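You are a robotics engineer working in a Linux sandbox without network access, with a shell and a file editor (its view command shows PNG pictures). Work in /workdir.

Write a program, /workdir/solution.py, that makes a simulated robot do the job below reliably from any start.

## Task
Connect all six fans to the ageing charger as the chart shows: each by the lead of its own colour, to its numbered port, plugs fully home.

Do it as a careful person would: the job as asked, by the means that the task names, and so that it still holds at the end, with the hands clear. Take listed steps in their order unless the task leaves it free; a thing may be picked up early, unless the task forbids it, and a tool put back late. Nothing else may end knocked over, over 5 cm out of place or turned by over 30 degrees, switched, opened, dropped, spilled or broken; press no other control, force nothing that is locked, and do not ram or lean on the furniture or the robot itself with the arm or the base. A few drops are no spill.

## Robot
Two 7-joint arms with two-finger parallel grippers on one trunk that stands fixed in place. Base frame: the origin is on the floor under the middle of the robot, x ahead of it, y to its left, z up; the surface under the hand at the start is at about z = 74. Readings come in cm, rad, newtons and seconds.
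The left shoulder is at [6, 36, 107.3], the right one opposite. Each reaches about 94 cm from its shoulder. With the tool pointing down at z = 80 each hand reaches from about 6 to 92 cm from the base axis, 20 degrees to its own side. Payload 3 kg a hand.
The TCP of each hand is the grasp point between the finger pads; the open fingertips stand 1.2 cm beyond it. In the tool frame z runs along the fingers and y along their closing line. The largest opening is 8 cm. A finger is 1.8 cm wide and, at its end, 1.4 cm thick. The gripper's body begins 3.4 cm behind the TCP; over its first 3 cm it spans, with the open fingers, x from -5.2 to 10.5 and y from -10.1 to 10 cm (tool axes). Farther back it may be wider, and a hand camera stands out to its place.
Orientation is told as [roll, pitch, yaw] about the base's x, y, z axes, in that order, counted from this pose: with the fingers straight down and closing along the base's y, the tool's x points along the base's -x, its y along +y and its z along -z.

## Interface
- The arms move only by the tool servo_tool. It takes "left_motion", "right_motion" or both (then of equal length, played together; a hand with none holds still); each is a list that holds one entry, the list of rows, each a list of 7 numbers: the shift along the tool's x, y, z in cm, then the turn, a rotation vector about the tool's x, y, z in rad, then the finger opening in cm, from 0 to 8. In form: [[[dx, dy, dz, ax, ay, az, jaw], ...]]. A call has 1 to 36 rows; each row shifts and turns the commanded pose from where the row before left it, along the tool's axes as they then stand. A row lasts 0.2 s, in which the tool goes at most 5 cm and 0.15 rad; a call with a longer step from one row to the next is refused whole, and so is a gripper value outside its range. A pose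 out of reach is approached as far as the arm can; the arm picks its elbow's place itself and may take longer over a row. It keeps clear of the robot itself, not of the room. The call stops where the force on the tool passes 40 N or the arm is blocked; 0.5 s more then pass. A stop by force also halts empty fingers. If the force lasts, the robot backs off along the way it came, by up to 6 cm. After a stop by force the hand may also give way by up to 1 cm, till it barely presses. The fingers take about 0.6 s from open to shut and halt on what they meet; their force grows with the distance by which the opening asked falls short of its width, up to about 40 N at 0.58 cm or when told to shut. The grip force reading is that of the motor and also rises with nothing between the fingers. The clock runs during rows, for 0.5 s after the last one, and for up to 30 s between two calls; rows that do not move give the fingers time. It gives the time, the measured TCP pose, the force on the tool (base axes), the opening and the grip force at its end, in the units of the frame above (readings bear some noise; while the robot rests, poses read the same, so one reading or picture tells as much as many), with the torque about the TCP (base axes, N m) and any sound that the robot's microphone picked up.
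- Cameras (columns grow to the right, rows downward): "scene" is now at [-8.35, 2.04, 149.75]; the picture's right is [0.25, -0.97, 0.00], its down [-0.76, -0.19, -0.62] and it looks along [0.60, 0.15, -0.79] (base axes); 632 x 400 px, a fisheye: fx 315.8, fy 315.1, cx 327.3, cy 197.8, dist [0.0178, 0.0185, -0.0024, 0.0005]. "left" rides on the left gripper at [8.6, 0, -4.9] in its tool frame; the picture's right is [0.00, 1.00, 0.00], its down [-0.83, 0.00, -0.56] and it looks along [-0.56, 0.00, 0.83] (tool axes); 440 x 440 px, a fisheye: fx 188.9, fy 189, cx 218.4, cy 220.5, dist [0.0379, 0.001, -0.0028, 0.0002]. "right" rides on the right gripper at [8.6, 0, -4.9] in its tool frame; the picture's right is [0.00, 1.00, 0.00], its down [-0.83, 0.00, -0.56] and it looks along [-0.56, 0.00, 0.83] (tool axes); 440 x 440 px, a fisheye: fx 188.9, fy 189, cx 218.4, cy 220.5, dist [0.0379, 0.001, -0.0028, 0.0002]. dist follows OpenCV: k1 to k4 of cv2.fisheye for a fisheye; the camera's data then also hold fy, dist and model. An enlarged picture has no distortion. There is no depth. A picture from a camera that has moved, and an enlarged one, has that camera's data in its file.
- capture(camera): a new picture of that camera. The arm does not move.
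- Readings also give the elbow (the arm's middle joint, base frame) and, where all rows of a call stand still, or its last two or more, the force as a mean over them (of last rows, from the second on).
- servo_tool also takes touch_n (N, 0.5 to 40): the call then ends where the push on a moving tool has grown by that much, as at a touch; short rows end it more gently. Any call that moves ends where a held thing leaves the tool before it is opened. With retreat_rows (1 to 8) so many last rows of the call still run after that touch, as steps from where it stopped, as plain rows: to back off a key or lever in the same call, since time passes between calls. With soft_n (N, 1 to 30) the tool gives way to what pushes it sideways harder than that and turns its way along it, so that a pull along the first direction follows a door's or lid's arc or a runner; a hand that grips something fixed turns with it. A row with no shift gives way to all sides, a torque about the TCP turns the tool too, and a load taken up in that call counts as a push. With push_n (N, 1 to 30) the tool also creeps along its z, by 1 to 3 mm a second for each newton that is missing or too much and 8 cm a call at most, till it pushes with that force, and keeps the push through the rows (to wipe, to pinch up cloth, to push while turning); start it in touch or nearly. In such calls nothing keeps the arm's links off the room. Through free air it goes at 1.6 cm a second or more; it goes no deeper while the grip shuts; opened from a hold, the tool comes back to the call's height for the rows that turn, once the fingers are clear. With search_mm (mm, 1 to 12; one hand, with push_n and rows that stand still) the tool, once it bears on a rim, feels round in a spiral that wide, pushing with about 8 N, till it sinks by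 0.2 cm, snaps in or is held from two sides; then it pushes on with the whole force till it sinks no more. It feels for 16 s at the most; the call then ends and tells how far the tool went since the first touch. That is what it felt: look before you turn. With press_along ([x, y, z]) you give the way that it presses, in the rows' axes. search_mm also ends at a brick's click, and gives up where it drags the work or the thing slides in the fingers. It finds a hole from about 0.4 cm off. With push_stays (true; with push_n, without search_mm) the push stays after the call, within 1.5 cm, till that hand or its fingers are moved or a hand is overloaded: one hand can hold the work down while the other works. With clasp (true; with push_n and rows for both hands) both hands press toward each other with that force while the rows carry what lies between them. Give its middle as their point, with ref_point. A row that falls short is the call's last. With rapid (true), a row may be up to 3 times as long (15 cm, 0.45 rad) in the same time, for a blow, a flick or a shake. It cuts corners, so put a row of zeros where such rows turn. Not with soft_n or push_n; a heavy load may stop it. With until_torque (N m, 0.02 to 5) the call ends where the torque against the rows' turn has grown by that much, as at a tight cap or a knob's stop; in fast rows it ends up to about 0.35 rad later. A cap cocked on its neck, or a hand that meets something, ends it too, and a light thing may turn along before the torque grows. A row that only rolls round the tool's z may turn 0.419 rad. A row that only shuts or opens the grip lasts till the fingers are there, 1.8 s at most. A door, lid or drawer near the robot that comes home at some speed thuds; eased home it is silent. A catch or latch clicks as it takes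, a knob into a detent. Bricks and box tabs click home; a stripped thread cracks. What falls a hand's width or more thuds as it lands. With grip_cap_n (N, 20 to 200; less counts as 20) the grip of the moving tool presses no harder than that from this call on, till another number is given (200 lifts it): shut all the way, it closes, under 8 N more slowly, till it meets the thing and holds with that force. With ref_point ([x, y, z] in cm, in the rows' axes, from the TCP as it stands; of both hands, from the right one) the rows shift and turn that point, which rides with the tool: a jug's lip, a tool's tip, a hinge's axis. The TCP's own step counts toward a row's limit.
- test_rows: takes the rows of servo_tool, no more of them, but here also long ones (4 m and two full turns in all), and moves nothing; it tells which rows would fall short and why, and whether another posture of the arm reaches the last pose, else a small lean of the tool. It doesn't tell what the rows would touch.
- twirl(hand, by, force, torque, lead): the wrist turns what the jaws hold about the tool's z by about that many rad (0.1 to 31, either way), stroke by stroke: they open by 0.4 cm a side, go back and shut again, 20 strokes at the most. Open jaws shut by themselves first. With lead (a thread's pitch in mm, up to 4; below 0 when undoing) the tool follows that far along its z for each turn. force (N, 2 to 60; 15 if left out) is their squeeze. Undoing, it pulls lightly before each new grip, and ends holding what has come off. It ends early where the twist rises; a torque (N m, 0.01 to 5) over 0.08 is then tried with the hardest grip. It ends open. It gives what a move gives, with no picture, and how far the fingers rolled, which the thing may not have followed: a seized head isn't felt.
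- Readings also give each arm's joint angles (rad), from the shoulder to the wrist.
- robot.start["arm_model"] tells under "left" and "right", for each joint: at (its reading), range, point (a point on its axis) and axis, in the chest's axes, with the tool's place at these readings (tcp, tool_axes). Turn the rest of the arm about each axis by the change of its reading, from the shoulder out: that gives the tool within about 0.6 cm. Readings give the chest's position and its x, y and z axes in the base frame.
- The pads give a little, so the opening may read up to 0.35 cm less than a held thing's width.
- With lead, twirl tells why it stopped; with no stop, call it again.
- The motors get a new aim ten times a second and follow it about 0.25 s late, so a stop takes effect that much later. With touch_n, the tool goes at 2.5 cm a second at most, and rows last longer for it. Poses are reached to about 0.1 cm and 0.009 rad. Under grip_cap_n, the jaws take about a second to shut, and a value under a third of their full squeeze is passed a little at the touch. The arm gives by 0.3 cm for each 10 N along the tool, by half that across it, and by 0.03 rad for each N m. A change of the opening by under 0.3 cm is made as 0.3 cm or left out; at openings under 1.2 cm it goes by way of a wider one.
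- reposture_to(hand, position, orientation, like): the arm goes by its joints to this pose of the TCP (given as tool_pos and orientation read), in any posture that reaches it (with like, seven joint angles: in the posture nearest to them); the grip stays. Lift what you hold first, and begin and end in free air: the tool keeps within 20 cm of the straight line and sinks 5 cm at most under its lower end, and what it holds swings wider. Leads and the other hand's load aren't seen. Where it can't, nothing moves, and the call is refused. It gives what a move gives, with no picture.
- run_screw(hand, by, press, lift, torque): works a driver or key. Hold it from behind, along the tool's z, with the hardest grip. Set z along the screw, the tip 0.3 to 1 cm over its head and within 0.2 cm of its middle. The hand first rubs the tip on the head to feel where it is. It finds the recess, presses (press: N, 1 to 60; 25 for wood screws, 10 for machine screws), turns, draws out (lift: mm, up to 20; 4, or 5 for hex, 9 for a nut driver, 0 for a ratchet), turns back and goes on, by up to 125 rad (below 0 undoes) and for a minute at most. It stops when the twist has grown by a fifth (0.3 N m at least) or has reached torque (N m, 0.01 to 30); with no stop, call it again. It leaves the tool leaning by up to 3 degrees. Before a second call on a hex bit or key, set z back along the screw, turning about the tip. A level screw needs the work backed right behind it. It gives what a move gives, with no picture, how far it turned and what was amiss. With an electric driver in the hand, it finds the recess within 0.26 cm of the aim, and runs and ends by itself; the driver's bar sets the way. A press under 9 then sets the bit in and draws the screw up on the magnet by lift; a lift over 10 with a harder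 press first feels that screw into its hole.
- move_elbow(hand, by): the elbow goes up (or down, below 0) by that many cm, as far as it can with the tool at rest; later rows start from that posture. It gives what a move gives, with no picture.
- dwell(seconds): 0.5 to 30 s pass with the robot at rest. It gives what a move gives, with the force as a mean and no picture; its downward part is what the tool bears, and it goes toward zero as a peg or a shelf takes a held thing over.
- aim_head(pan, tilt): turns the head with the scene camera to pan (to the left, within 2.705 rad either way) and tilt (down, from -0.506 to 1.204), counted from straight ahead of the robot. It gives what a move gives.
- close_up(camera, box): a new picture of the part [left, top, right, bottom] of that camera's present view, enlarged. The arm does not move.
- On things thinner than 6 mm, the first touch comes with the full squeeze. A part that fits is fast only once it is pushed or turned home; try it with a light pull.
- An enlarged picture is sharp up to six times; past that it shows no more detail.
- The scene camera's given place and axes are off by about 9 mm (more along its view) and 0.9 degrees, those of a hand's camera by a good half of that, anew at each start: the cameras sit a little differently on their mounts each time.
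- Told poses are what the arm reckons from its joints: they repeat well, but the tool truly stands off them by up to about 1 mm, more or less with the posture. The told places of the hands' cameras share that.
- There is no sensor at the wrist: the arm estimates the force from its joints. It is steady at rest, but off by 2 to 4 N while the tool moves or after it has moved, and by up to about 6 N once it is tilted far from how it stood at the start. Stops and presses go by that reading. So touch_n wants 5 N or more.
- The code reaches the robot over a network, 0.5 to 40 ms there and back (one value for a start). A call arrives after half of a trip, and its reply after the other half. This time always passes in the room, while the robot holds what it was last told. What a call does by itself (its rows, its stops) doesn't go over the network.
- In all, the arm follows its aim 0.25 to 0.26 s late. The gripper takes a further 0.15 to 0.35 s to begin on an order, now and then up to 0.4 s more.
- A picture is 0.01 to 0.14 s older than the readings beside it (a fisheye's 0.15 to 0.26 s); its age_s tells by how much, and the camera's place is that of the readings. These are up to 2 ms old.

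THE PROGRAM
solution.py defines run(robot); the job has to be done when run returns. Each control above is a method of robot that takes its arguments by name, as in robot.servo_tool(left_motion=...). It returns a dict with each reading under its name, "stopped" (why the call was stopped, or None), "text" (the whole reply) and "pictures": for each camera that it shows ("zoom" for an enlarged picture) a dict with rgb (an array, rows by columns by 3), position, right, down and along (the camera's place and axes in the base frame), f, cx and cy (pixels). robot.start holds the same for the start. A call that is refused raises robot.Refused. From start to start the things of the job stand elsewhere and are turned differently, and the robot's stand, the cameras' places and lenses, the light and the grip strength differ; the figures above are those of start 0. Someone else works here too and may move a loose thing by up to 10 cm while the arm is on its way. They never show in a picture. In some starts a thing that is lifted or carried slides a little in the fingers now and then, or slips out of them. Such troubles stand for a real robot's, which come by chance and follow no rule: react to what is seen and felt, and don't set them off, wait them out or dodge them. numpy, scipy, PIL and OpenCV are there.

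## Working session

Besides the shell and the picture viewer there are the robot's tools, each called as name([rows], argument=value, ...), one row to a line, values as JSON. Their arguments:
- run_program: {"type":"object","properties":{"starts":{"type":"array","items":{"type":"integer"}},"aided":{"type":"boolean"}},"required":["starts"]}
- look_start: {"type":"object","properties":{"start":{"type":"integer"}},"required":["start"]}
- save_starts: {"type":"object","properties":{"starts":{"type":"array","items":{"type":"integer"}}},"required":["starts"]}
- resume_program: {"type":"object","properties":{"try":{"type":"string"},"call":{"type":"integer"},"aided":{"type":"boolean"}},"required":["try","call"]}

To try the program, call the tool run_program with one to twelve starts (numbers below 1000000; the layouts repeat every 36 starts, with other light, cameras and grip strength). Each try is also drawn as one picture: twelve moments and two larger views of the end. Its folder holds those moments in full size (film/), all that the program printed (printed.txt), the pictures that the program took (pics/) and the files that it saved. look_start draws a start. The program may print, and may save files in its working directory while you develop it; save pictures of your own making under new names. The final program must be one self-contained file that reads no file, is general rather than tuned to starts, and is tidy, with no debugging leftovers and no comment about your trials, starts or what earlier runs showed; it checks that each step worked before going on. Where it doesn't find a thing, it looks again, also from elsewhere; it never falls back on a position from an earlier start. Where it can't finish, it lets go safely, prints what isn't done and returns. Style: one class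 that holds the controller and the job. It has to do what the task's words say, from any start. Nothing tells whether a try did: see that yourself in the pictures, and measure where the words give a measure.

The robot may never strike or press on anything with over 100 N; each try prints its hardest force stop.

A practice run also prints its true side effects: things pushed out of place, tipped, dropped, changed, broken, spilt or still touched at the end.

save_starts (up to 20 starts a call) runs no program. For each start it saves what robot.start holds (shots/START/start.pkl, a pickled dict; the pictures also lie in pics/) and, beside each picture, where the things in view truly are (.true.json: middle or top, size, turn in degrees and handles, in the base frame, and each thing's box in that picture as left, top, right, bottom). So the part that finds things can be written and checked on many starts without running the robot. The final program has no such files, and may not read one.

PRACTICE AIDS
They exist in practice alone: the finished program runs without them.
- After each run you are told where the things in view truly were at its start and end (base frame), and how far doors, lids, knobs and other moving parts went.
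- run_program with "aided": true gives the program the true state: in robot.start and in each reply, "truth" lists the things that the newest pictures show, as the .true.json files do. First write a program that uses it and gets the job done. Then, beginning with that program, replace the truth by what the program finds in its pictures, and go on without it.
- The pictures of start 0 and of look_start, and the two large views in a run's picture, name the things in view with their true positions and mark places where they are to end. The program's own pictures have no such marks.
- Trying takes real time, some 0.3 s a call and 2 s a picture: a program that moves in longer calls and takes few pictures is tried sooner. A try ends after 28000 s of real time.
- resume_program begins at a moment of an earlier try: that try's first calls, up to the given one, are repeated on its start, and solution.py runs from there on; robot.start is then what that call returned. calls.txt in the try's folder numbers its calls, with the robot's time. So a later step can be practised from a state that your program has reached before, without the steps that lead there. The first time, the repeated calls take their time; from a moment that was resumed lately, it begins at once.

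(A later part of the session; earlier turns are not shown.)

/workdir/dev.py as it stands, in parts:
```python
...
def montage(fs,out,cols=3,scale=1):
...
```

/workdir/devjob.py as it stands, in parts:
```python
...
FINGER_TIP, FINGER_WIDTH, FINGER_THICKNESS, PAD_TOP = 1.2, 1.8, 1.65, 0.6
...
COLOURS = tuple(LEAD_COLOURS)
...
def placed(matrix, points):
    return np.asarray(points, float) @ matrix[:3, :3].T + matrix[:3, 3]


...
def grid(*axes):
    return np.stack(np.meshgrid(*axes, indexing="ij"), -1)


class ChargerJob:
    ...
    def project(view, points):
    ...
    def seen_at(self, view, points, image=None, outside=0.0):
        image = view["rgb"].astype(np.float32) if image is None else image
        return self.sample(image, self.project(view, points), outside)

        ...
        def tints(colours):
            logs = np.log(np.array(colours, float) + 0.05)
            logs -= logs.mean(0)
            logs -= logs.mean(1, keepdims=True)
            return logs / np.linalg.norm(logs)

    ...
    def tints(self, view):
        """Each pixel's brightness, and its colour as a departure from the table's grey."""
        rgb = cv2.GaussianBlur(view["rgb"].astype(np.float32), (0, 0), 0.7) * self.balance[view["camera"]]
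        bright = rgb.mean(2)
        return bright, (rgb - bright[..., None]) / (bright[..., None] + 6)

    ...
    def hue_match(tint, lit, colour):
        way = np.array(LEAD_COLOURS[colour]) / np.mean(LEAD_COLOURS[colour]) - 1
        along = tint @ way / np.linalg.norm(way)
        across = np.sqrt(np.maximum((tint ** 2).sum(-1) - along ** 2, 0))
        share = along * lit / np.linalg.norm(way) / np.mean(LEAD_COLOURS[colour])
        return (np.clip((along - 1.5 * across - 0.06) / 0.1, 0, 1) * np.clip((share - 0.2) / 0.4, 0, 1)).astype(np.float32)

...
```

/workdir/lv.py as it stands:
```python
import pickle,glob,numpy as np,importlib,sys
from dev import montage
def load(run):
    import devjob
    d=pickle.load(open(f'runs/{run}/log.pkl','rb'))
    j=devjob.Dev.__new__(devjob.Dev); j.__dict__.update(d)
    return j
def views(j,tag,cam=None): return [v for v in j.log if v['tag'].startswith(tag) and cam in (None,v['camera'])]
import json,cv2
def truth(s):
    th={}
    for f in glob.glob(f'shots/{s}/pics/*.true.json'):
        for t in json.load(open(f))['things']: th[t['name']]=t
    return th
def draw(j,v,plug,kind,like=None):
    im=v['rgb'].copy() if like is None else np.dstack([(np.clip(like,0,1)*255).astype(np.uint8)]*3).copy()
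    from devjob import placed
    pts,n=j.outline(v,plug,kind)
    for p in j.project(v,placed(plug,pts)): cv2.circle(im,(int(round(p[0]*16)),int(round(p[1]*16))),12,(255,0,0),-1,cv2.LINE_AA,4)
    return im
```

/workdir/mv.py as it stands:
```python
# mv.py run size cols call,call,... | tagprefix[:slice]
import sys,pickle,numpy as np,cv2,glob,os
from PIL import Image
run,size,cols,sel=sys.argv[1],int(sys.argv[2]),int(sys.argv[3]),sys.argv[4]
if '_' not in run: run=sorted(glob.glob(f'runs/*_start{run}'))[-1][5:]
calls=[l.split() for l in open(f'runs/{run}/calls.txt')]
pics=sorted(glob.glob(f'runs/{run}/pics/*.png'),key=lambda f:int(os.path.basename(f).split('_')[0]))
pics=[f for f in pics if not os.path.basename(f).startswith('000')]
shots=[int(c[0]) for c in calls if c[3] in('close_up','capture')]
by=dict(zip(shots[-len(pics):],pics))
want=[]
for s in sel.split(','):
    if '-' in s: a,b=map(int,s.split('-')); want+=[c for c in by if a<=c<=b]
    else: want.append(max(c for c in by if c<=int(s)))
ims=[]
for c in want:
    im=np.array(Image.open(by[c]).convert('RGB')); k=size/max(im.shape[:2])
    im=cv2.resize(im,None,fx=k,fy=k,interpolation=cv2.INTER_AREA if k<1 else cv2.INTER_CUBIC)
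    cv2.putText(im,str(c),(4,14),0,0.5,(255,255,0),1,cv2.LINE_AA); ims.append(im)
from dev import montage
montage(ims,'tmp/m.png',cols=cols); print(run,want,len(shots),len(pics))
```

run_program(starts=[18,19,20,21,22,23,24,25,192])

```text
start 18: the program ran to its end; ended at 681 s after 539 calls; force stops 0; side effects: none; picture: runs/044_start18/film.png
truly, at the start (base frame, cm): blue charge lead middle [44.5, 35.9, 74.2]; blue wide plug middle [54.9, 26.5, 74.4], turned -118.0 degrees; blue narrow plug middle [57.3, 30.5, 74.4], turned -122.0 degrees; yellow charge lead middle [49.0, 27.8, 74.3]; yellow wide plug middle [61.4, 21.7, 74.4], turned -110.0 degrees; yellow narrow plug middle [62.7, 25.4, 74.4], turned -109.0 degrees; green charge lead middle [48.7, 6.9, 74.2]; green wide plug middle [62.4, 9.5, 74.4], turned -71.0 degrees; green narrow plug middle [61.0, 13.2, 74.4], turned -71.0 degrees; purple charge lead middle [48.3, -5.0, 74.2]; purple wide plug middle [60.9, 1.0, 74.4], turned -74.0 degrees; purple narrow plug middle [62.0, -2.8, 74.4], turned -74.0 degrees; white charge lead middle [44.8, -10.2, 74.2]; white wide plug middle [58.3, -8.7, 74.4], turned -81.0 degrees; white narrow plug middle [58.8, -12.5, 74.4], turned -93.0 degrees; pink charge lead middle [38.2, -22.0, 74.2]
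truly, at the end (base frame, cm): blue charge lead middle [54.6, 23.5, 76.0]; blue wide plug middle [66.7, 11.5, 77.9], turned -90.0 degrees; blue narrow plug middle [66.9, 35.5, 79.0], turned -90.0 degrees; yellow charge lead middle [55.7, 16.5, 75.8]; yellow wide plug middle [66.7, 5.5, 77.9], turned -90.0 degrees; yellow narrow plug middle [66.9, 28.4, 79.0], turned -90.0 degrees; green charge lead middle [53.6, 17.0, 75.7]; green wide plug middle [66.7, 14.6, 78.0], turned -94.0 degrees; green narrow plug middle [66.9, 21.5, 79.0], turned -89.0 degrees; purple charge lead middle [53.4, -4.3, 75.8]; purple wide plug middle [66.7, -0.6, 78.0], turned -86.0 degrees; purple narrow plug middle [66.9, -7.5, 79.0], turned -91.0 degrees; white charge lead middle [54.8, -4.6, 76.1]; white wide plug middle [66.8, 8.5, 78.0], turned -90.0 degrees; white narrow plug middle [66.9, -14.5, 79.0], turned -90.0 degrees; pink charge lead middle [54.7, -8.3, 76.3]
All six fans are connected as the chart shows.
seated 12 attempts 16 real 796

start 19: the program ran to its end; ended at 764 s after 573 calls; force stops 0; side effects: none; picture: runs/044_start19/film.png
truly, at the start (base frame, cm): blue charge lead middle [45.2, 13.5, 74.2]; blue wide plug middle [58.3, 8.8, 74.4], turned -101.0 degrees; blue narrow plug middle [59.1, 12.8, 74.4], turned -101.0 degrees; yellow charge lead middle [53.4, 13.4, 74.3]; yellow wide plug middle [67.0, 14.2, 74.4], turned -79.0 degrees; yellow narrow plug middle [66.2, 18.2, 74.4], turned -79.0 degrees; green charge lead middle [57.5, -0.3, 74.3]; green wide plug middle [69.7, 6.3, 74.4], turned -54.0 degrees; green narrow plug middle [67.3, 9.5, 74.4], turned -54.0 degrees; purple charge lead middle [52.4, -3.1, 74.3]; purple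 wide plug middle [66.2, -5.0, 74.4], turned -106.0 degrees; purple narrow plug middle [65.1, -9.0, 74.4], turned -105.0 degrees; white charge lead middle [48.2, -15.9, 74.3]; white wide plug middle [62.1, -13.0, 74.4], turned -88.0 degrees; white narrow plug middle [61.8, -16.9, 74.4], turned -90.0 degrees; pink charge lead middle [47.8, -19.5, 74.3]
truly, at the end (base frame, cm): blue charge lead middle [59.6, 13.8, 76.0]; blue wide plug middle [71.7, 1.5, 78.0], turned -92.0 degrees; blue narrow plug middle [71.9, 25.5, 79.0], turned -90.0 degrees; yellow charge lead middle [61.8, 8.3, 76.4]; yellow wide plug middle [71.7, -4.5, 78.0], turned 90.0 degrees; yellow narrow plug middle [71.9, 18.5, 79.0], turned 90.0 degrees; green charge lead middle [58.6, 6.5, 75.8]; green wide plug middle [71.6, 4.5, 78.0], turned -90.0 degrees; green narrow plug middle [71.9, 11.4, 79.0], turned -90.0 degrees; purple charge lead middle [59.6, -10.0, 75.6]; purple wide plug middle [71.7, -10.6, 78.0], turned -86.0 degrees; purple narrow plug middle [71.9, -17.5, 79.0], turned -90.0 degrees; white charge lead middle [59.6, -13.0, 75.9]; white wide plug middle [71.7, -1.5, 77.9], turned -90.0 degrees; white narrow plug middle [71.9, -24.5, 78.9], turned -90.0 degrees; pink charge lead middle [59.7, -19.7, 76.0]
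All six fans are connected as the chart shows.
seated 12 attempts 16 real 851

start 20: the program ran to its end; ended at 636 s after 493 calls; force stops 0; side effects: none; picture: runs/044_start20/film.png
truly, at the start (base frame, cm): blue charge lead middle [52.5, 26.3, 74.2]; blue wide plug middle [66.1, 22.9, 74.4], turned -95.0 degrees; blue narrow plug middle [66.4, 26.9, 74.4], turned -95.0 degrees; yellow charge lead middle [54.9, 7.4, 74.2]; yellow wide plug middle [68.7, 9.5, 74.4], turned -69.0 degrees; yellow narrow plug middle [67.3, 13.3, 74.4], turned -68.0 degrees; green charge lead middle [49.4, 0.5, 74.2]; green wide plug middle [63.1, -1.6, 74.4], turned -91.0 degrees; green narrow plug middle [63.1, 2.2, 74.4], turned -87.0 degrees; purple charge lead middle [54.9, -16.4, 74.2]; purple wide plug middle [65.7, -7.7, 74.4], turned -66.0 degrees; purple narrow plug middle [67.7, -11.2, 74.4], turned -63.0 degrees; white charge lead middle [51.7, -13.9, 74.4]; white wide plug middle [65.1, -17.9, 74.5], turned -114.0 degrees; white narrow plug middle [63.2, -21.6, 74.4], turned -112.0 degrees; pink charge lead middle [48.0, -35.0, 74.2]
truly, at the end (base frame, cm): blue charge lead middle [59.6, 13.8, 76.1]; blue wide plug middle [71.7, 1.5, 78.0], turned -90.0 degrees; blue narrow plug middle [71.9, 25.5, 79.0], turned -90.0 degrees; yellow charge lead middle [59.6, 7.4, 76.0]; yellow wide plug middle [71.7, -4.5, 77.9], turned -90.0 degrees; yellow narrow plug middle [71.9, 18.5, 79.0], turned -90.0 degrees; green charge lead middle [58.5, 8.8, 75.7]; green wide plug middle [71.7, 4.5, 77.9], turned -90.0 degrees; green narrow plug middle [71.9, 11.6, 79.0], turned -90.0 degrees; purple charge lead middle [58.9, -17.0, 75.7];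 purple wide plug middle [71.7, -10.5, 77.9], turned -90.0 degrees; purple narrow plug middle [71.9, -17.5, 79.0], turned -90.0 degrees; white charge lead middle [59.6, -13.0, 75.9]; white wide plug middle [71.7, -1.5, 77.9], turned -90.0 degrees; white narrow plug middle [71.9, -24.5, 79.0], turned -90.0 degrees; pink charge lead middle [59.7, -19.7, 76.3]
All six fans are connected as the chart shows.
seated 12 attempts 13 real 731

start 21: the program ran to its end; ended at 617 s after 474 calls; force stops 0; side effects: none; picture: runs/044_start21/film.png
truly, at the start (base frame, cm): blue charge lead middle [54.4, 33.1, 74.2]; blue wide plug middle [67.9, 29.8, 74.4], turned -96.0 degrees; blue narrow plug middle [68.3, 33.8, 74.4], turned -96.0 degrees; yellow charge lead middle [53.3, 14.5, 74.2]; yellow wide plug middle [66.8, 15.6, 74.4], turned -85.0 degrees; yellow narrow plug middle [66.5, 19.6, 74.4], turned -76.0 degrees; green charge lead middle [55.1, 7.4, 74.3]; green wide plug middle [68.2, 2.6, 74.4], turned -102.0 degrees; green narrow plug middle [68.8, 6.5, 74.4], turned -101.0 degrees; purple charge lead middle [53.7, -11.3, 74.2]; purple wide plug middle [65.6, -4.1, 74.4], turned -67.0 degrees; purple narrow plug middle [67.2, -7.8, 74.4], turned -67.0 degrees; white charge lead middle [51.6, -17.0, 74.3]; white wide plug middle [64.8, -13.1, 74.4], turned -79.0 degrees; white narrow plug middle [65.5, -17.1, 74.4], turned -79.0 degrees; pink charge lead middle [44.9, -22.2, 74.2]
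truly, at the end (base frame, cm): blue charge lead middle [59.9, 19.8, 75.9]; blue wide plug middle [71.8, 6.5, 78.0], turned -90.0 degrees; blue narrow plug middle [71.9, 30.6, 79.0], turned -90.0 degrees; yellow charge lead middle [59.6, 12.1, 76.0]; yellow wide plug middle [71.7, 0.5, 78.0], turned -90.0 degrees; yellow narrow plug middle [71.9, 23.5, 79.0], turned -90.0 degrees; green charge lead middle [59.3, 12.5, 75.7]; green wide plug middle [71.7, 9.6, 78.0], turned -92.0 degrees; green narrow plug middle [71.9, 16.5, 79.0], turned -90.0 degrees; purple charge lead middle [58.6, -10.6, 75.7]; purple wide plug middle [71.7, -5.5, 78.0], turned -88.0 degrees; purple narrow plug middle [71.9, -12.5, 78.9], turned -90.0 degrees; white charge lead middle [59.8, -8.7, 76.2]; white wide plug middle [71.8, 3.5, 78.0], turned -90.0 degrees; white narrow plug middle [71.9, -19.5, 79.0], turned -90.0 degrees; pink charge lead middle [59.7, -13.2, 76.3]
All six fans are connected as the chart shows.
seated 12 attempts 13 real 724

start 22: the program ran to its end; ended at 615 s after 471 calls; force stops 0; side effects: none; picture: runs/044_start22/film.png
truly, at the start (base frame, cm): blue charge lead middle [54.4, 39.7, 74.2]; blue wide plug middle [63.9, 29.5, 74.4], turned -129.0 degrees; blue narrow plug middle [66.4, 32.6, 74.4], turned -129.0 degrees; yellow charge lead middle [51.7, 16.4, 74.2]; yellow wide plug middle [65.5, 14.2, 74.4], turned -91.0 degrees; yellow narrow plug middle [65.5, 18.2, 74.4], turned -91.0 degrees; green charge lead middle [52.4, 8.7, 74.2]; green wide plug middle [65.3, 3.6, 74.4], turned -103.0 degrees; green narrow plug middle [66.2, 7.5, 74.4], turned -103.0 degrees; purple charge lead middle [53.2, -0.2, 74.2];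 purple wide plug middle [67.1, -1.2, 74.4], turned -103.0 degrees; purple narrow plug middle [66.2, -5.1, 74.4], turned -103.0 degrees; white charge lead middle [51.4, -7.2, 74.2]; white wide plug middle [64.7, -11.4, 74.4], turned -116.0 degrees; white narrow plug middle [62.9, -15.0, 74.4], turned -116.0 degrees; pink charge lead middle [53.5, -31.6, 74.2]
truly, at the end (base frame, cm): blue charge lead middle [59.6, 18.7, 76.1]; blue wide plug middle [71.8, 6.5, 78.0], turned -90.0 degrees; blue narrow plug middle [71.9, 30.5, 79.0], turned -90.0 degrees; yellow charge lead middle [59.6, 12.3, 76.0]; yellow wide plug middle [71.8, 0.5, 78.0], turned -90.0 degrees; yellow narrow plug middle [71.9, 23.5, 79.0], turned -90.0 degrees; green charge lead middle [58.4, 13.2, 75.8]; green wide plug middle [71.7, 9.5, 77.9], turned -91.0 degrees; green narrow plug middle [71.9, 16.5, 79.0], turned -90.0 degrees; purple charge lead middle [58.4, -8.7, 75.8]; purple wide plug middle [71.7, -5.6, 78.0], turned -87.0 degrees; purple narrow plug middle [71.9, -12.5, 79.0], turned -90.0 degrees; white charge lead middle [59.5, -8.3, 76.0]; white wide plug middle [71.7, 3.5, 78.0], turned -90.0 degrees; white narrow plug middle [71.9, -19.5, 79.0], turned -90.0 degrees; pink charge lead middle [59.7, -15.1, 76.1]
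All six fans are connected as the chart shows.
seated 12 attempts 12 real 669

start 23: the program ran to its end; ended at 624 s after 482 calls; force stops 0; side effects: none; picture: runs/044_start23/film.png
truly, at the start (base frame, cm): blue charge lead middle [51.0, 36.6, 74.2]; blue wide plug middle [61.2, 27.0, 74.4], turned -125.0 degrees; blue narrow plug middle [63.5, 30.3, 74.4], turned -125.0 degrees; yellow charge lead middle [45.2, 18.9, 74.2]; yellow wide plug middle [56.8, 11.4, 74.4], turned -111.0 degrees; yellow narrow plug middle [58.7, 15.2, 74.4], turned -115.0 degrees; green charge lead middle [55.0, 21.5, 74.2]; green wide plug middle [66.5, 13.6, 74.4], turned -116.0 degrees; green narrow plug middle [68.2, 17.2, 74.4], turned -116.0 degrees; purple charge lead middle [54.7, 11.4, 74.2]; purple wide plug middle [67.2, 7.4, 74.4], turned -124.0 degrees; purple narrow plug middle [66.6, 3.1, 74.4], turned -117.0 degrees; white charge lead middle [54.0, -6.7, 74.2]; white wide plug middle [66.9, -12.0, 74.4], turned -121.0 degrees; white narrow plug middle [64.8, -15.4, 74.4], turned -121.0 degrees; pink charge lead middle [50.3, -22.6, 74.2]
truly, at the end (base frame, cm): blue charge lead middle [59.6, 18.8, 76.1]; blue wide plug middle [71.7, 6.5, 78.0], turned -90.0 degrees; blue narrow plug middle [71.9, 30.5, 79.0], turned -90.0 degrees; yellow charge lead middle [59.8, 10.1, 76.0]; yellow wide plug middle [71.7, 0.5, 78.0], turned -92.0 degrees; yellow narrow plug middle [71.9, 23.5, 79.0], turned -89.0 degrees; green charge lead middle [59.2, 17.0, 75.7]; green wide plug middle [71.7, 9.7, 78.0], turned -96.0 degrees; green narrow plug middle [71.9, 16.6, 79.0], turned -90.0 degrees; purple charge lead middle [59.6, -4.8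, 76.0]; purple wide plug middle [71.7, -5.5, 78.0], turned -90.0 degrees; purple narrow plug middle [71.9, -12.5, 79.0], turned -90.0 degrees; white charge lead middle [59.7, -8.4, 75.9]; white wide plug middle [71.7, 3.5, 78.0], turned -92.0 degrees; white narrow plug middle [71.9, -19.5, 79.0], turned -90.0 degrees; pink charge lead middle [59.7, -14.8, 76.1]
All six fans are connected as the chart shows.
seated 12 attempts 15 real 691

start 24: the program ran to its end; ended at 649 s after 499 calls; force stops 0; side effects: none; picture: runs/044_start24/film.png
truly, at the start (base frame, cm): blue charge lead middle [40.9, 14.0, 74.2]; blue wide plug middle [53.4, 20.0, 74.4], turned -56.0 degrees; blue narrow plug middle [51.2, 23.3, 74.4], turned -56.0 degrees; yellow charge lead middle [38.1, 16.8, 74.3]; yellow wide plug middle [48.9, 8.0, 74.4], turned -120.0 degrees; yellow narrow plug middle [50.8, 11.5, 74.4], turned -121.0 degrees; green charge lead middle [43.9, -4.7, 74.3]; green wide plug middle [57.0, -2.6, 74.4], turned -77.0 degrees; green narrow plug middle [56.9, 1.4, 74.4], turned -73.0 degrees; purple charge lead middle [40.9, -11.0, 74.2]; purple wide plug middle [54.7, -9.2, 74.4], turned -89.0 degrees; purple narrow plug middle [54.7, -13.2, 74.4], turned -91.0 degrees; white charge lead middle [39.3, -21.0, 74.2]; white wide plug middle [53.2, -19.6, 74.4], turned -92.0 degrees; white narrow plug middle [53.0, -23.6, 74.4], turned -92.0 degrees; pink charge lead middle [39.2, -31.2, 74.2]
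truly, at the end (base frame, cm): blue charge lead middle [49.6, 13.7, 76.0]; blue wide plug middle [61.7, 1.5, 77.9], turned -90.0 degrees; blue narrow plug middle [61.9, 25.5, 79.0], turned -90.0 degrees; yellow charge lead middle [49.7, 7.0, 75.9]; yellow wide plug middle [61.7, -4.6, 78.0], turned -87.0 degrees; yellow narrow plug middle [61.9, 18.5, 79.0], turned -90.0 degrees; green charge lead middle [52.9, 1.6, 76.1]; green wide plug middle [61.7, 4.6, 78.0], turned -92.0 degrees; green narrow plug middle [61.9, 11.5, 79.0], turned -90.0 degrees; purple charge lead middle [48.7, -12.2, 75.7]; purple wide plug middle [61.7, -10.5, 78.0], turned -91.0 degrees; purple narrow plug middle [61.9, -17.5, 79.0], turned -90.0 degrees; white charge lead middle [49.6, -13.1, 76.1]; white wide plug middle [61.7, -1.5, 78.0], turned -90.0 degrees; white narrow plug middle [61.9, -24.5, 79.0], turned -90.0 degrees; pink charge lead middle [49.7, -19.8, 76.1]
All six fans are connected as the chart shows.
seated 12 attempts 13 real 750

start 25: the program ran to its end; ended at 665 s after 507 calls; force stops 0; side effects: none; picture: runs/044_start25/film.png
truly, at the start (base frame, cm): blue charge lead middle [47.6, 20.3, 74.2]; blue wide plug middle [61.2, 23.0, 74.4], turned -70.0 degrees; blue narrow plug middle [59.9, 26.8, 74.4], turned -70.0 degrees; yellow charge lead middle [51.9, 5.9, 74.3]; yellow wide plug middle [65.6, 8.3, 74.4], turned -72.0 degrees; yellow narrow plug middle [64.3, 12.1, 74.4], turned -72.0 degrees; green charge lead middle [48.1, 4.3, 74.3]; green wide plug middle [60.3, -2.6, 74.4], turned -111.0 degrees; green narrow plug middle [61.6, 1.1, 74.4], turned -109.0 degrees; purple charge lead middle [50.0, -7.8, 74.2];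 purple wide plug middle [63.9, -8.9, 74.4], turned -103.0 degrees; purple narrow plug middle [63.0, -12.8, 74.4], turned -103.0 degrees; white charge lead middle [53.5, -17.5, 74.2]; white wide plug middle [67.6, -18.1, 74.4], turned -101.0 degrees; white narrow plug middle [66.5, -21.9, 74.4], turned -104.0 degrees; pink charge lead middle [56.2, -25.2, 74.2]
truly, at the end (base frame, cm): blue charge lead middle [59.6, 13.7, 76.2]; blue wide plug middle [71.7, 1.5, 78.0], turned -90.0 degrees; blue narrow plug middle [71.9, 25.5, 79.0], turned -90.0 degrees; yellow charge lead middle [59.6, 7.1, 76.1]; yellow wide plug middle [71.7, -4.6, 78.0], turned -88.0 degrees; yellow narrow plug middle [71.9, 18.5, 79.0], turned -90.0 degrees; green charge lead middle [58.4, 8.2, 75.8]; green wide plug middle [71.7, 4.5, 78.0], turned -92.0 degrees; green narrow plug middle [71.9, 11.5, 79.0], turned -90.0 degrees; purple charge lead middle [58.7, -14.6, 75.5]; purple wide plug middle [71.7, -10.6, 78.0], turned -86.0 degrees; purple narrow plug middle [71.9, -17.6, 79.0], turned -90.0 degrees; white charge lead middle [60.2, -12.9, 76.2]; white wide plug middle [71.8, -1.5, 78.0], turned -90.0 degrees; white narrow plug middle [71.9, -24.5, 79.0], turned -91.0 degrees; pink charge lead middle [60.7, -20.2, 76.5]
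All six fans are connected as the chart shows.
seated 12 attempts 13 real 752

start 192: the program ran to its end; ended at 801 s after 606 calls; force stops 0; side effects: none; picture: runs/044_start192/film.png
truly, at the start (base frame, cm): blue charge lead middle [42.9, 23.6, 74.3]; blue wide plug middle [56.9, 25.1, 74.4], turned -75.0 degrees; blue narrow plug middle [55.4, 29.1, 74.4], turned -81.0 degrees; yellow charge lead middle [44.1, 23.3, 74.2]; yellow wide plug middle [54.8, 14.1, 74.4], turned -121.0 degrees; yellow narrow plug middle [56.7, 17.7, 74.4], turned -122.0 degrees; green charge lead middle [46.1, 4.9, 74.2]; green wide plug middle [60.0, 4.5, 74.4], turned -83.0 degrees; green narrow plug middle [59.5, 8.5, 74.4], turned -83.0 degrees; purple charge lead middle [49.8, -7.7, 74.2]; purple wide plug middle [63.2, -4.2, 74.4], turned -84.0 degrees; purple narrow plug middle [63.6, -8.2, 74.4], turned -84.0 degrees; white charge lead middle [48.0, -22.5, 74.3]; white wide plug middle [59.4, -14.5, 74.4], turned -68.0 degrees; white narrow plug middle [61.0, -17.8, 74.4], turned -69.0 degrees; pink charge lead middle [46.6, -20.9, 74.3]
truly, at the end (base frame, cm): blue charge lead middle [54.7, 18.6, 76.0]; blue wide plug middle [66.8, 6.5, 78.0], turned -90.0 degrees; blue narrow plug middle [66.9, 30.6, 79.0], turned -90.0 degrees; yellow charge lead middle [54.5, 11.9, 76.0]; yellow wide plug middle [66.7, 0.5, 78.0], turned -92.0 degrees; yellow narrow plug middle [66.9, 23.4, 79.0], turned -90.0 degrees; green charge lead middle [54.0, 10.2, 75.7]; green wide plug middle [66.7, 9.6, 78.0], turned -93.0 degrees; green narrow plug middle [66.9, 16.4, 79.0], turned -90.0 degrees; purple charge lead middle [53.7, -9.8, 75.3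]; purple wide plug middle [66.7, -5.6, 78.0], turned -86.0 degrees; purple narrow plug middle [66.9, -12.6, 79.0], turned -90.0 degrees; white charge lead middle [55.5, -8.3, 76.4]; white wide plug middle [66.8, 3.5, 78.0], turned -90.0 degrees; white narrow plug middle [66.8, -19.5, 79.0], turned -90.0 degrees; pink charge lead middle [58.1, -14.4, 77.1]
All six fans are connected as the chart shows.
seated 12 attempts 17 real 950
```

```bash
cd /workdir; python3 brief.py 044_start18 044_start19 044_start20 044_start21 044_start23 044_start24 044_start25 044_start192 | cut -c1-330; for s in 19 23; do grep " seat " runs/044_start$s/notes.txt | tail -13 | cut -c1-140; done
```

```text
## 044_start18
#111 pink W R s1.00 @-18.6 -20.7 0.4 rpy 0.0 0.0 0.4 | g 1.8 -1.8 0.1 [#122 stop row 6 ( touch 7] down 0.01 0.00 0.23 w1.49 | h s0.97 1.77 -1.14 rpy -0.00 0.00 0.01 | p 0.03 0.03 17N ok
#255 blue W L s0.88 @-13.1 19.5 0.5 rpy -0.0 -0.0 -0.5 | g 3.2 -0.5 0.4 INDIRECT anchor -18 22 5 w1.50 | lay -11.4 25.3 0.5
#276 yellow N L s1.00 @-5.0 18.6 0.4 rpy -0.0 -0.0 -0.5 | g 2.9 -0.8 0.1 INDIRECT skew0.6 anchor -8 20 3 w1.12 | lay -7.7 3.1 -0.5
#359 white W L s0.79 @-9.3 -15.5 0.5 rpy 0.0 0.1 -0.0 | g 0.0 -1.8 0.3 entry -0.0 -1.0 [#376 stop row 5 ( touch 7] down -0.01 -0.04 0.61
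#380 white W L s0.95 @-9.1 -15.1 0.5 rpy -0.0 0.0 -0.3 | g 2.0 -0.5 0.1 INDIRECT anchor -16 -13 7 entry -0.0 -0.5 w1.52 | lay -11.4 -17.7 -0.7
#438 white W L s1.00 @-10.7 -18.2 0.7 rpy 0.0 0.2 -0.9 | g 0.0 -1.8 0.7 entry -0.0 0.0 w1.52 | h s0.97 1.81 -0.88 rpy -0.00 -0.01 0.03 | p 0.07 0.07 16N ok 
     #477 seat blue n s1.00 0.15 0.03 -0.07 -0.02 -0.00 [press bluw 0.12] [press yelw 0.12]
## 044_start19
#33 green W L s1.00 @-3.2 9.3 0.4 rpy -0.0 0.0 0.6 | g 3.7 -3.0 0.1 INDIRECT skew-0.3 anchor -19 -2 18 w0.18 | lay -14.2 21.8 1.2 [PADS 0.22 0.03] [PADS 0.22 0.28] [PADS 0.22 0.29] [#63 fell short left [ 0.043 -0.099 0.092] [0.219 0.002 0.002] [0.5 1.8 2.2]] [PADS 0.22 0.29] [#67 fell short left [-0.037 0.005 0.019] [ 0.174 -0.0
#68 blue W L s0.96 @-14.7 11.8 0.4 rpy 0.0 0.0 -0.2 | g 3.5 0.9 0.4 INDIRECT skew-0.1 anchor -17 12 2 w1.48 | lay -12.0 5.3 -0.9
#356 pink W R s0.83 @-4.4 -28.7 0.4 rpy 0.1 0.0 -0.8 | g 4.1 -4.0 0.1 INDIRECT skew0.3 anchor -22 -25 18 entry -0.0 0.0 w0.20 unhook-4.5 | lay -13.0 -34.1 -0.8
#387 pink W R s0.99 @-7.9 -36.2 0.8 rpy -0.0 0.3 -1.0 | g 2.1 0.2 0.4 INDIRECT anchor -22 -24 18 w1.51 | lay -10.4 -38.4 -0.9
#472 green W L s0.99 @-14.2 27.8 0.6 rpy -0.0 0.2 1.4 | g 0.0 -1.8 0.6 entry 0.0 -0.0 w1.51 | h s0.96 1.89 -0.81 rpy 0.00 -0.04 0.05 | p -0.17 -0.10 24N ok [press whiw -0.73] [press pinw 0.07]
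## 044_start20
#277 yellow W R s0.98 @-4.3 12.5 0.4 rpy 0.0 0.0 0.4 | g 2.6 -1.8 0.1 INDIRECT skew-0.3 anchor -22 12 18 entry 0.0 0.0 w1.60 | lay -8.6 4.8 -0.5
#363 blue W L s1.00 @-7.0 25.9 0.5 rpy 0.0 0.0 -0.0 | g 0.0 -1.8 0.1 entry -0.0 0.0 w1.48 | h s1.00 1.78 -0.80 rpy -0.00 -0.01 0.04 | p 0.01 0.01 15N ok [press grew 0.07] [press whiw 0.11] [press yelw 0.04] [press purw 0.01]
## 044_start21
#194 pink W L s0.93 @-14.7 -20.4 0.4 rpy 0.0 0.0 0.1 | g 2.1 -1.8 0.1 [#205 stop row 6 ( touch 7] down 0.03 -0.02 0.18 w1.46 | h s1.00 1.75 -1.05 rpy 0.00 -0.03 0.01 | p 0.09 0.09 16N ok
#252 green N L s0.92 @-3.8 4.6 0.3 rpy 0.0 -0.0 -0.3 | g 3.3 -3.0 0.1 INDIRECT anchor -22 10 18 entry -0.0 -0.5 w0.13 | lay -13.0 -1.2 -0.9
#374 white W R s0.76 @-8.1 -15.1 0.4 rpy 0.0 0.0 0.2 | g 0.0 -1.8 0.1 entry 0.0 -2.0 w1.50 unhook-4.5 | h s0.90 1.81 -0.86 rpy -0.00 -0.00 -0.02 | p 0.03 0.03 15N ok [press bluw 0.15] [press yelw -0.79]
## 044_start23
#94 green N L s1.00 @-4.6 15.2 0.3 rpy -0.0 -0.0 -0.5 | g 2.2 -1.6 0.1 skew0.3 w1.10 | lay -6.0 15.9 -0.2
#230 yellow W R s1.00 @-16.3 9.3 0.5 rpy -0.1 0.0 -0.3 | g 2.8 -0.5 0.5 INDIRECT anchor -28 23 18 w1.48 | lay -15.3 5.2 -0.9
#338 green N L s1.00 @-4.3 15.6 0.4 rpy 0.0 -0.0 -0.2 | g 3.3 -3.0 0.1 INDIRECT anchor -10 16 6 w0.15 | lay -12.9 11.0 -1.1
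#422 blue W L s1.00 @-11.8 25.0 0.4 rpy -0.0 0.0 -0.5 | g 0.0 -1.8 0.1 w1.50 | h s1.00 1.84 -0.98 rpy 0.00 -0.00 0.02 | p -0.26 -0.13 29N FAIL [press bluw 0.05 snap]
## 044_start24
#281 blue W L s0.95 @-9.4 22.8 0.4 rpy 0.0 0.0 0.8 | g 2.3 0.2 0.1 INDIRECT skew-0.1 anchor -25 19 18 entry -0.0 -0.0 w1.50 | lay -11.1 31.1 0.7
#379 pink W R s0.98 @-9.8 -27.4 0.4 rpy 0.0 0.0 -0.3 | g 0.0 -1.8 0.1 entry -0.0 -0.0 w1.50 unhook-0.7 | h s1.00 1.78 -0.86 rpy 0.00 -0.02 -0.02 | p -0.28 -0.14 23N ok 
     #430 seat pink w s1.00 -0.20 0.01 -0.11 -0.03 0.02 [press bluw 0.08] [press purw -0.03] [press pinw 0.03]
## 044_start25
#348 pink W R s0.81 @-4.5 -28.4 0.5 rpy 0.1 0.0 -0.8 | g 4.1 -4.0 0.1 INDIRECT skew0.3 anchor -22 -24 18 entry 0.0 -0.0 w0.23 unhook-4.5 | lay -13.5 -33.5 -0.8
#375 pink W R s0.95 @-9.5 -37.0 0.6 rpy 0.0 0.2 -1.0 | g 0.0 -1.8 0.7 w1.53 | h s1.00 1.79 -0.84 rpy -0.00 -0.00 0.01 | p -0.19 -0.11 30N FAIL [press pinw 0.15 snap]
#415 blue W L s1.00 @-11.6 26.0 0.4 rpy -0.0 0.0 0.5 | g 0.0 -1.8 0.1 w1.53 | h s1.00 1.86 -0.94 rpy 0.00 -0.02 0.01 | p 0.12 0.12 15N ok [press whiw 0.08] [press grew -0.70]
## 044_start192
#115 pink N
#152 white N R s0.97 @-6.9 -19.6 0.6 rpy -0.7 0.0 0.4 | g 2.1 -1.8 0.1 INDIRECT anchor -25 -29 18 tangled w1.09 | lay -11.8 -9.5 1.0 [PADS 0.11 0.00] [PADS 0.22 0.00] [PADS 0.22 0.00] [PADS 0.22 0.00]
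#310 white W R s0.89 @-8.4 -16.3 0.7 rpy -0.7 -0.0 0.4 | g 2.0 -0.5 0.1 INDIRECT anchor -20 -20 12 tangled entry 0.0 -1.0 w1.50 | lay -8.4 -4.3 0.6 [PADS 0.01 0.10]
#393 pink W R s0.89 @-6.7 -26.5 0.4 rpy 0.0 0.0 -1.4 | g 3.5 -0.5 0.1 INDIRECT skew1.1 anchor -16 -11 18 entry 0.0 1.0 w2.79 | lay -11.7 -28.0 -1.1
#496 blue W L s0.89 @-6.3 24.4 0.5 rpy 0.0 0.1 0.5 | g 2.5 -1.2 0.3 INDIRECT skew-0.3 anchor -16 20 10 entry -0.0 -0.0 w1.50 | lay -10.2 24.7 0.7
#526 blue W L s0.99 @-8.7 26.0 0.6 rpy 0.0 0.1 1.0 | g 1.0 -1.8 0.6 skew-0.1 w1.50 unhook-0.6 | h s1.00 1.80 -1.12 rpy 0.00 0.12 0.16 | p 0.05 0.04 15N ok 
     #572 seat white n s1.00 -0.08 0.16 -0.03 -0.05 -0.27 [press whin 0.03]
692 #527 seat ('pink', 'narrow') 1.0 [ 0.095  0.038 -0.008] [ 0.008 -0.015  0.002]
741 #557 seat ('yellow', 'narrow') 1.0 [ 0.048  0.003 -0.042] [-0.018 -0.012 -0.007]
741 #557 seat ('green', 'narrow') 1.0 [ 0.049 -0.034  0.052] [-0.044 -0.008  0.   ]
741 #557 seat ('blue', 'narrow') 0.965 [ 0.087 -0.009 -0.031] [ 0.051 -0.033 -0.017]
746 #561 seat ('green', 'wide') 0.99 [-0.004  0.003 -0.096] [-0.081 -0.026 -0.003]
746 #561 seat ('blue', 'wide') 1.0 [ 0.035 -0.022 -0.058] [ 0.009  0.016 -0.026]
746 #561 seat ('white', 'wide') 1.0 [ 0.072 -0.038 -0.026] [ 0.    -0.033 -0.001]
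755 #566 seat ('yellow', 'wide') 1.0 [ 0.056 -0.008  0.006] [ 0.004 -0.023 -0.003]
755 #566 seat ('pink', 'wide') 1.0 [ 0.056  0.028 -0.038] [-0.008 -0.033 -0.001]
755 #566 seat ('purple', 'wide') 1.0 [0.002 0.005 0.067] [ 0.068 -0.031  0.069]
760 #570 seat ('white', 'narrow') 1.0 [ 0.035  0.052 -0.023] [-0.032 -0.028 -0.005]
760 #570 seat ('purple', 'narrow') 1.0 [ 0.034 -0.003  0.052] [ 0.035 -0.006 -0.01 ]
760 #570 seat ('pink', 'narrow') 1.0 [0.048 0.066 0.053] [-0.    -0.003 -0.005]
94 #67 seat ('blue', 'narrow') 0.958 [ 0.069  0.006 -0.001] [0.029 0.007 0.006]
600 #466 seat ('green', 'narrow') 0.988 [0.057 0.076 0.004] [-0.044  0.008 -0.021]
600 #466 seat ('yellow', 'narrow') 1.0 [ 0.058 -0.031 -0.041] [-0.007 -0.001 -0.004]
600 #466 seat ('blue', 'narrow') 0.941 [ 0.122 -0.013 -0.014] [ 0.05  -0.026 -0.016]
605 #470 seat ('blue', 'wide') 1.0 [ 0.066 -0.022 -0.054] [ 0.008 -0.007 -0.014]
605 #470 seat ('green', 'wide') 0.83 [ 0.027  0.125 -0.138] [-0.022  0.033 -0.074]
605 #470 seat ('white', 'wide') 1.0 [ 0.036  0.013 -0.024] [-0.013  0.022 -0.027]
615 #475 seat ('yellow', 'wide') 1.0 [-0.001  0.008  0.042] [-0.03  -0.03  -0.033]
615 #475 seat ('purple', 'wide') 1.0 [0.064 0.005 0.016] [-0.028 -0.022 -0.   ]
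615 #475 seat ('pink', 'wide') 1.0 [ 0.047  0.01  -0.034] [-0.002  0.012  0.023]
620 #479 seat ('white', 'narrow') 1.0 [ 0.083  0.    -0.016] [-0.05   0.006 -0.004]
620 #479 seat ('pink', 'narrow') 1.0 [0.083 0.007 0.022] [-0.027  0.013 -0.015]
620 #479 seat ('purple', 'narrow') 1.0 [ 0.055 -0.007  0.07 ] [ 0.052 -0.028 -0.026]
```

```bash
cd /workdir; awk '{split($2,a,"#"); if (a[2]>=33 && a[2]<=90) print}' runs/044_start19/notes.txt | cut -c1-200 | head -50; python3 mv.py 044_start19 320 5 35-84
```

```text
49 #33 ===== ('green', 'wide') 135.6 139.7
61 #41 inspect ('green', 'wide') left 1.0 [-3.244  9.302  0.376] [-0.006  0.013  0.622]
61 #41 grip (np.float64(3.68), -3.0, np.float64(0.05), np.float64(1.98), False, array([ 0.01 , -0.011, -0.34 ]))
64 #43 anchor [-19.  -2.] 18.0 False
64 #43 entry None
69 #46 down [-0.022  0.041 -0.01 ] [0.007 0.018 0.01 ]
70 #47 took 0.18 [ 3.201  0.336 -0.888]
70 #47 unhook 0.0
72 #48 lay [-14.228  21.842   1.4  ] 1.198
83 #55 pads [0.216 0.028]
88 #58 pads [0.216 0.283]
96 #61 pads [0.216 0.289]
100 #63 fell short left [ 0.043 -0.099  0.092] [0.219 0.002 0.002] [0.5 1.8 2.2]
102 #65 pads [0.216 0.289]
106 #67 fell short left [-0.037  0.005  0.019] [ 0.174 -0.004 -0.003] [0.5 1.  0.9]
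109 #68 ===== ('blue', 'wide') 125.11 139.69
119 #76 inspect ('blue', 'wide') left 0.962 [-14.671  11.814   0.41 ] [ 0.013  0.002 -0.187]
119 #76 grip (np.float64(3.5), 0.9, np.float64(0.42), np.float64(2.7), False, array([-0.013, -0.002, -0.15 ]))
122 #78 anchor [-17.25  12.25] 2.5 False
122 #78 entry None
127 #81 down [-0.033  0.041 -0.021] [ 0.06  -0.043  0.079]
128 #82 took 1.48 [-0.964  0.    -1.304]
128 #82 unhook 0.0
130 #83 lay [-11.955   5.283   1.4  ] -0.922
138 #89 pads [0. 0.]
138 #89 ===== ('blue', 'narrow') 123.99 139.69
044_start19 [35, 37, 39, 41, 43, 55, 58, 61, 65, 70, 72, 74, 76, 78] 140 140
```

View /workdir/tmp/m.png

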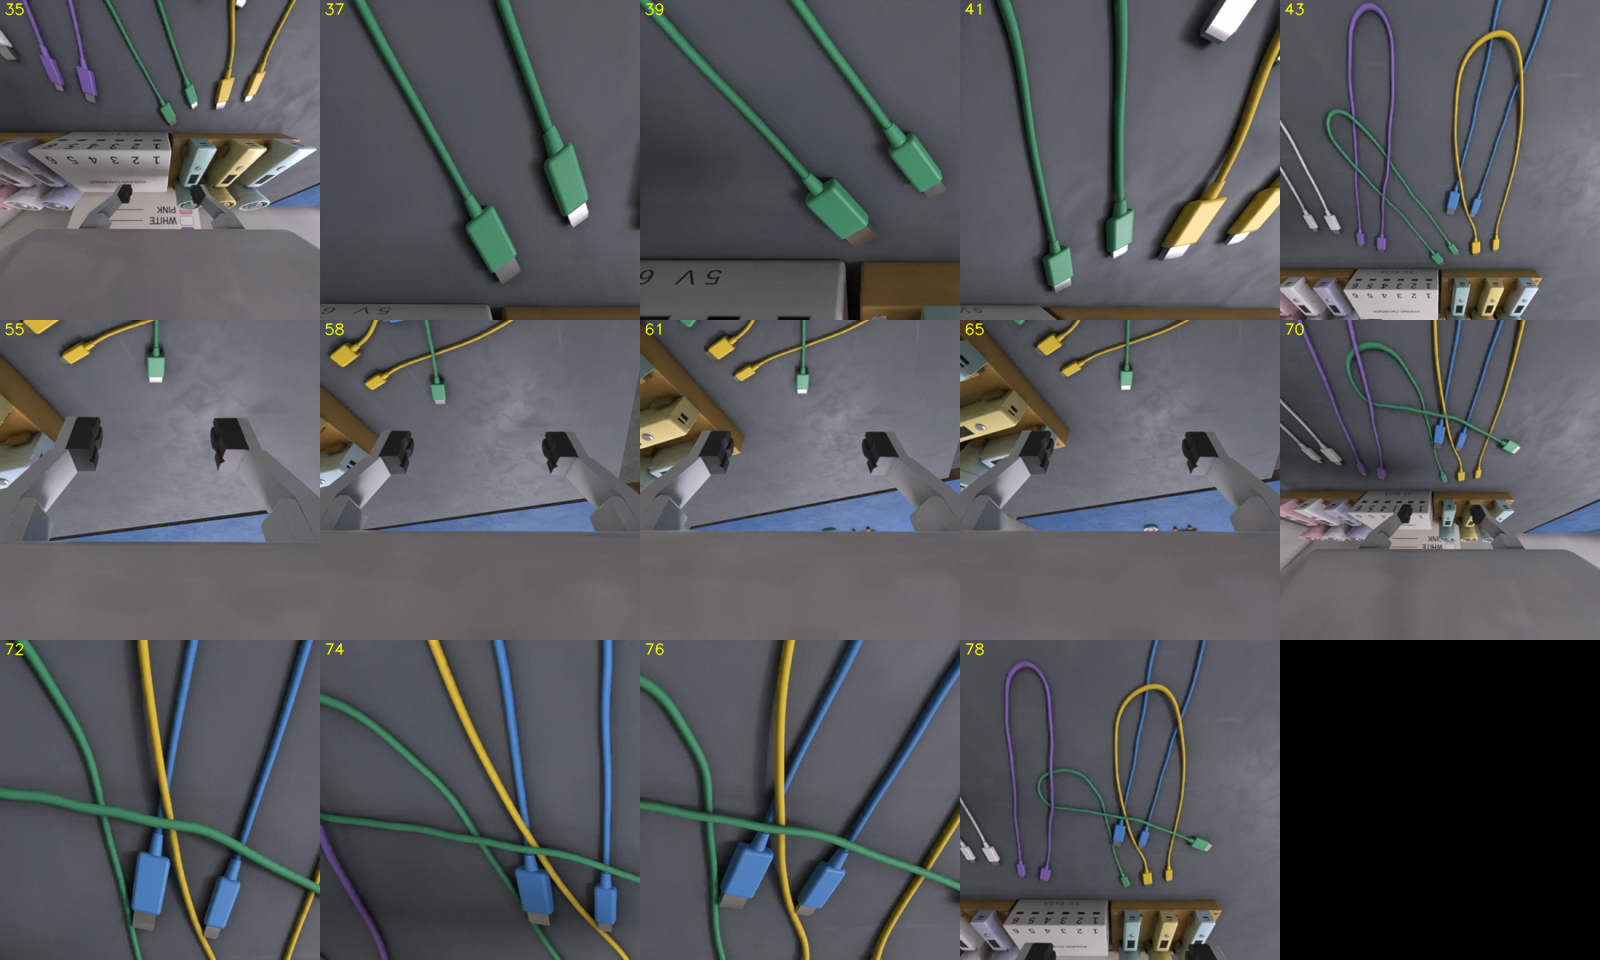

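```bash
cd /workdir; cat > tmp/h5.py <<'EOF'
from lv import *
from devjob import *
ims=[]
for run,calls in (('044_start19',(55,58)),('044_start192',None),('038_start82',None)):
    j=load(run)
    if calls is None:
        calls=[int(l.split()[1][1:]) for l in open(f'runs/{run}/notes.txt') if ' pads ' in l and '0.2' in l.split('pads')[1]][:3]
    for c in calls:
        view=[v for v in j.log if v['call']==c][0]
        sides, half = (1, -1), view['width'] / 2
        along, out = grid(np.arange(-0.6, 0.55, 0.1), np.arange(0.15, 2.7, 0.05)).reshape(-1, 2).T
        bands = [np.stack([along, side * (half + out), np.interp(out, [1.2, 2.7], [PAD_TOP, 2])], 1) for side in sides]
        bright, tint = (j.seen_at(view, placed(view["hand"], bands), layer) for layer in j.tints(view))
        coloured = np.max([j.hue_match(tint, 3.0, colour) for colour in COLOURS if colour != "white"], 0) * (bright > 25) > 0.5
        white = bright > np.median(bright[:, out > 1.3], 1).max() * np.where(out < 0.68, 0.85, 1.6)
        print(run,c,coloured.mean(1),white.mean(1),np.median(bright[:, out > 1.3], 1),np.median(bright[:, out <0.68], 1), j.balance[view['camera']])
        im=view['rgb'].copy()
        for p,w,k in zip(j.project(view,placed(view['hand'],bands)).reshape(-1,2),white.ravel(),coloured.ravel()):
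            cv2.circle(im,(int(p[0]),int(p[1])),0,(255,0,0) if w else (0,255,0) if k else (0,0,255),-1)
        ims.append(im)
montage(ims,'tmp/m.png',cols=4)
EOF
PYTHONPATH=$PYTHONPATH:. python3 tmp/h5.py
```

```text
044_start19 55 [0. 0.] [0.216 0.028] [103.914 102.105] [151.915  61.624] [1.042 1.02  0.944]
044_start19 58 [0. 0.] [0.216 0.283] [96.28  97.717] [131.365  75.406] [1.042 1.02  0.944]
044_start192 176 [0. 0.] [0.216 0.   ] [109.214 116.518] [149.006  51.218] [1.175 0.991 0.878]
044_start192 179 [0. 0.] [0.216 0.   ] [122.879 125.62 ] [162.557  57.013] [1.175 0.991 0.878]
044_start192 182 [0. 0.] [0.216 0.   ] [114.611 119.888] [153.508  53.375] [1.175 0.991 0.878]
038_start82 464 [0. 0.] [0.212 0.   ] [106.237 119.275] [147.722  53.089] [1.038 1.007 0.959]
038_start82 467 [0. 0.] [0.212 0.   ] [112.611 124.749] [153.997  55.277] [1.038 1.007 0.959]
038_start82 470 [0. 0.] [0.212 0.   ] [112.565 124.791] [155.263  55.26 ] [1.038 1.007 0.959]
```

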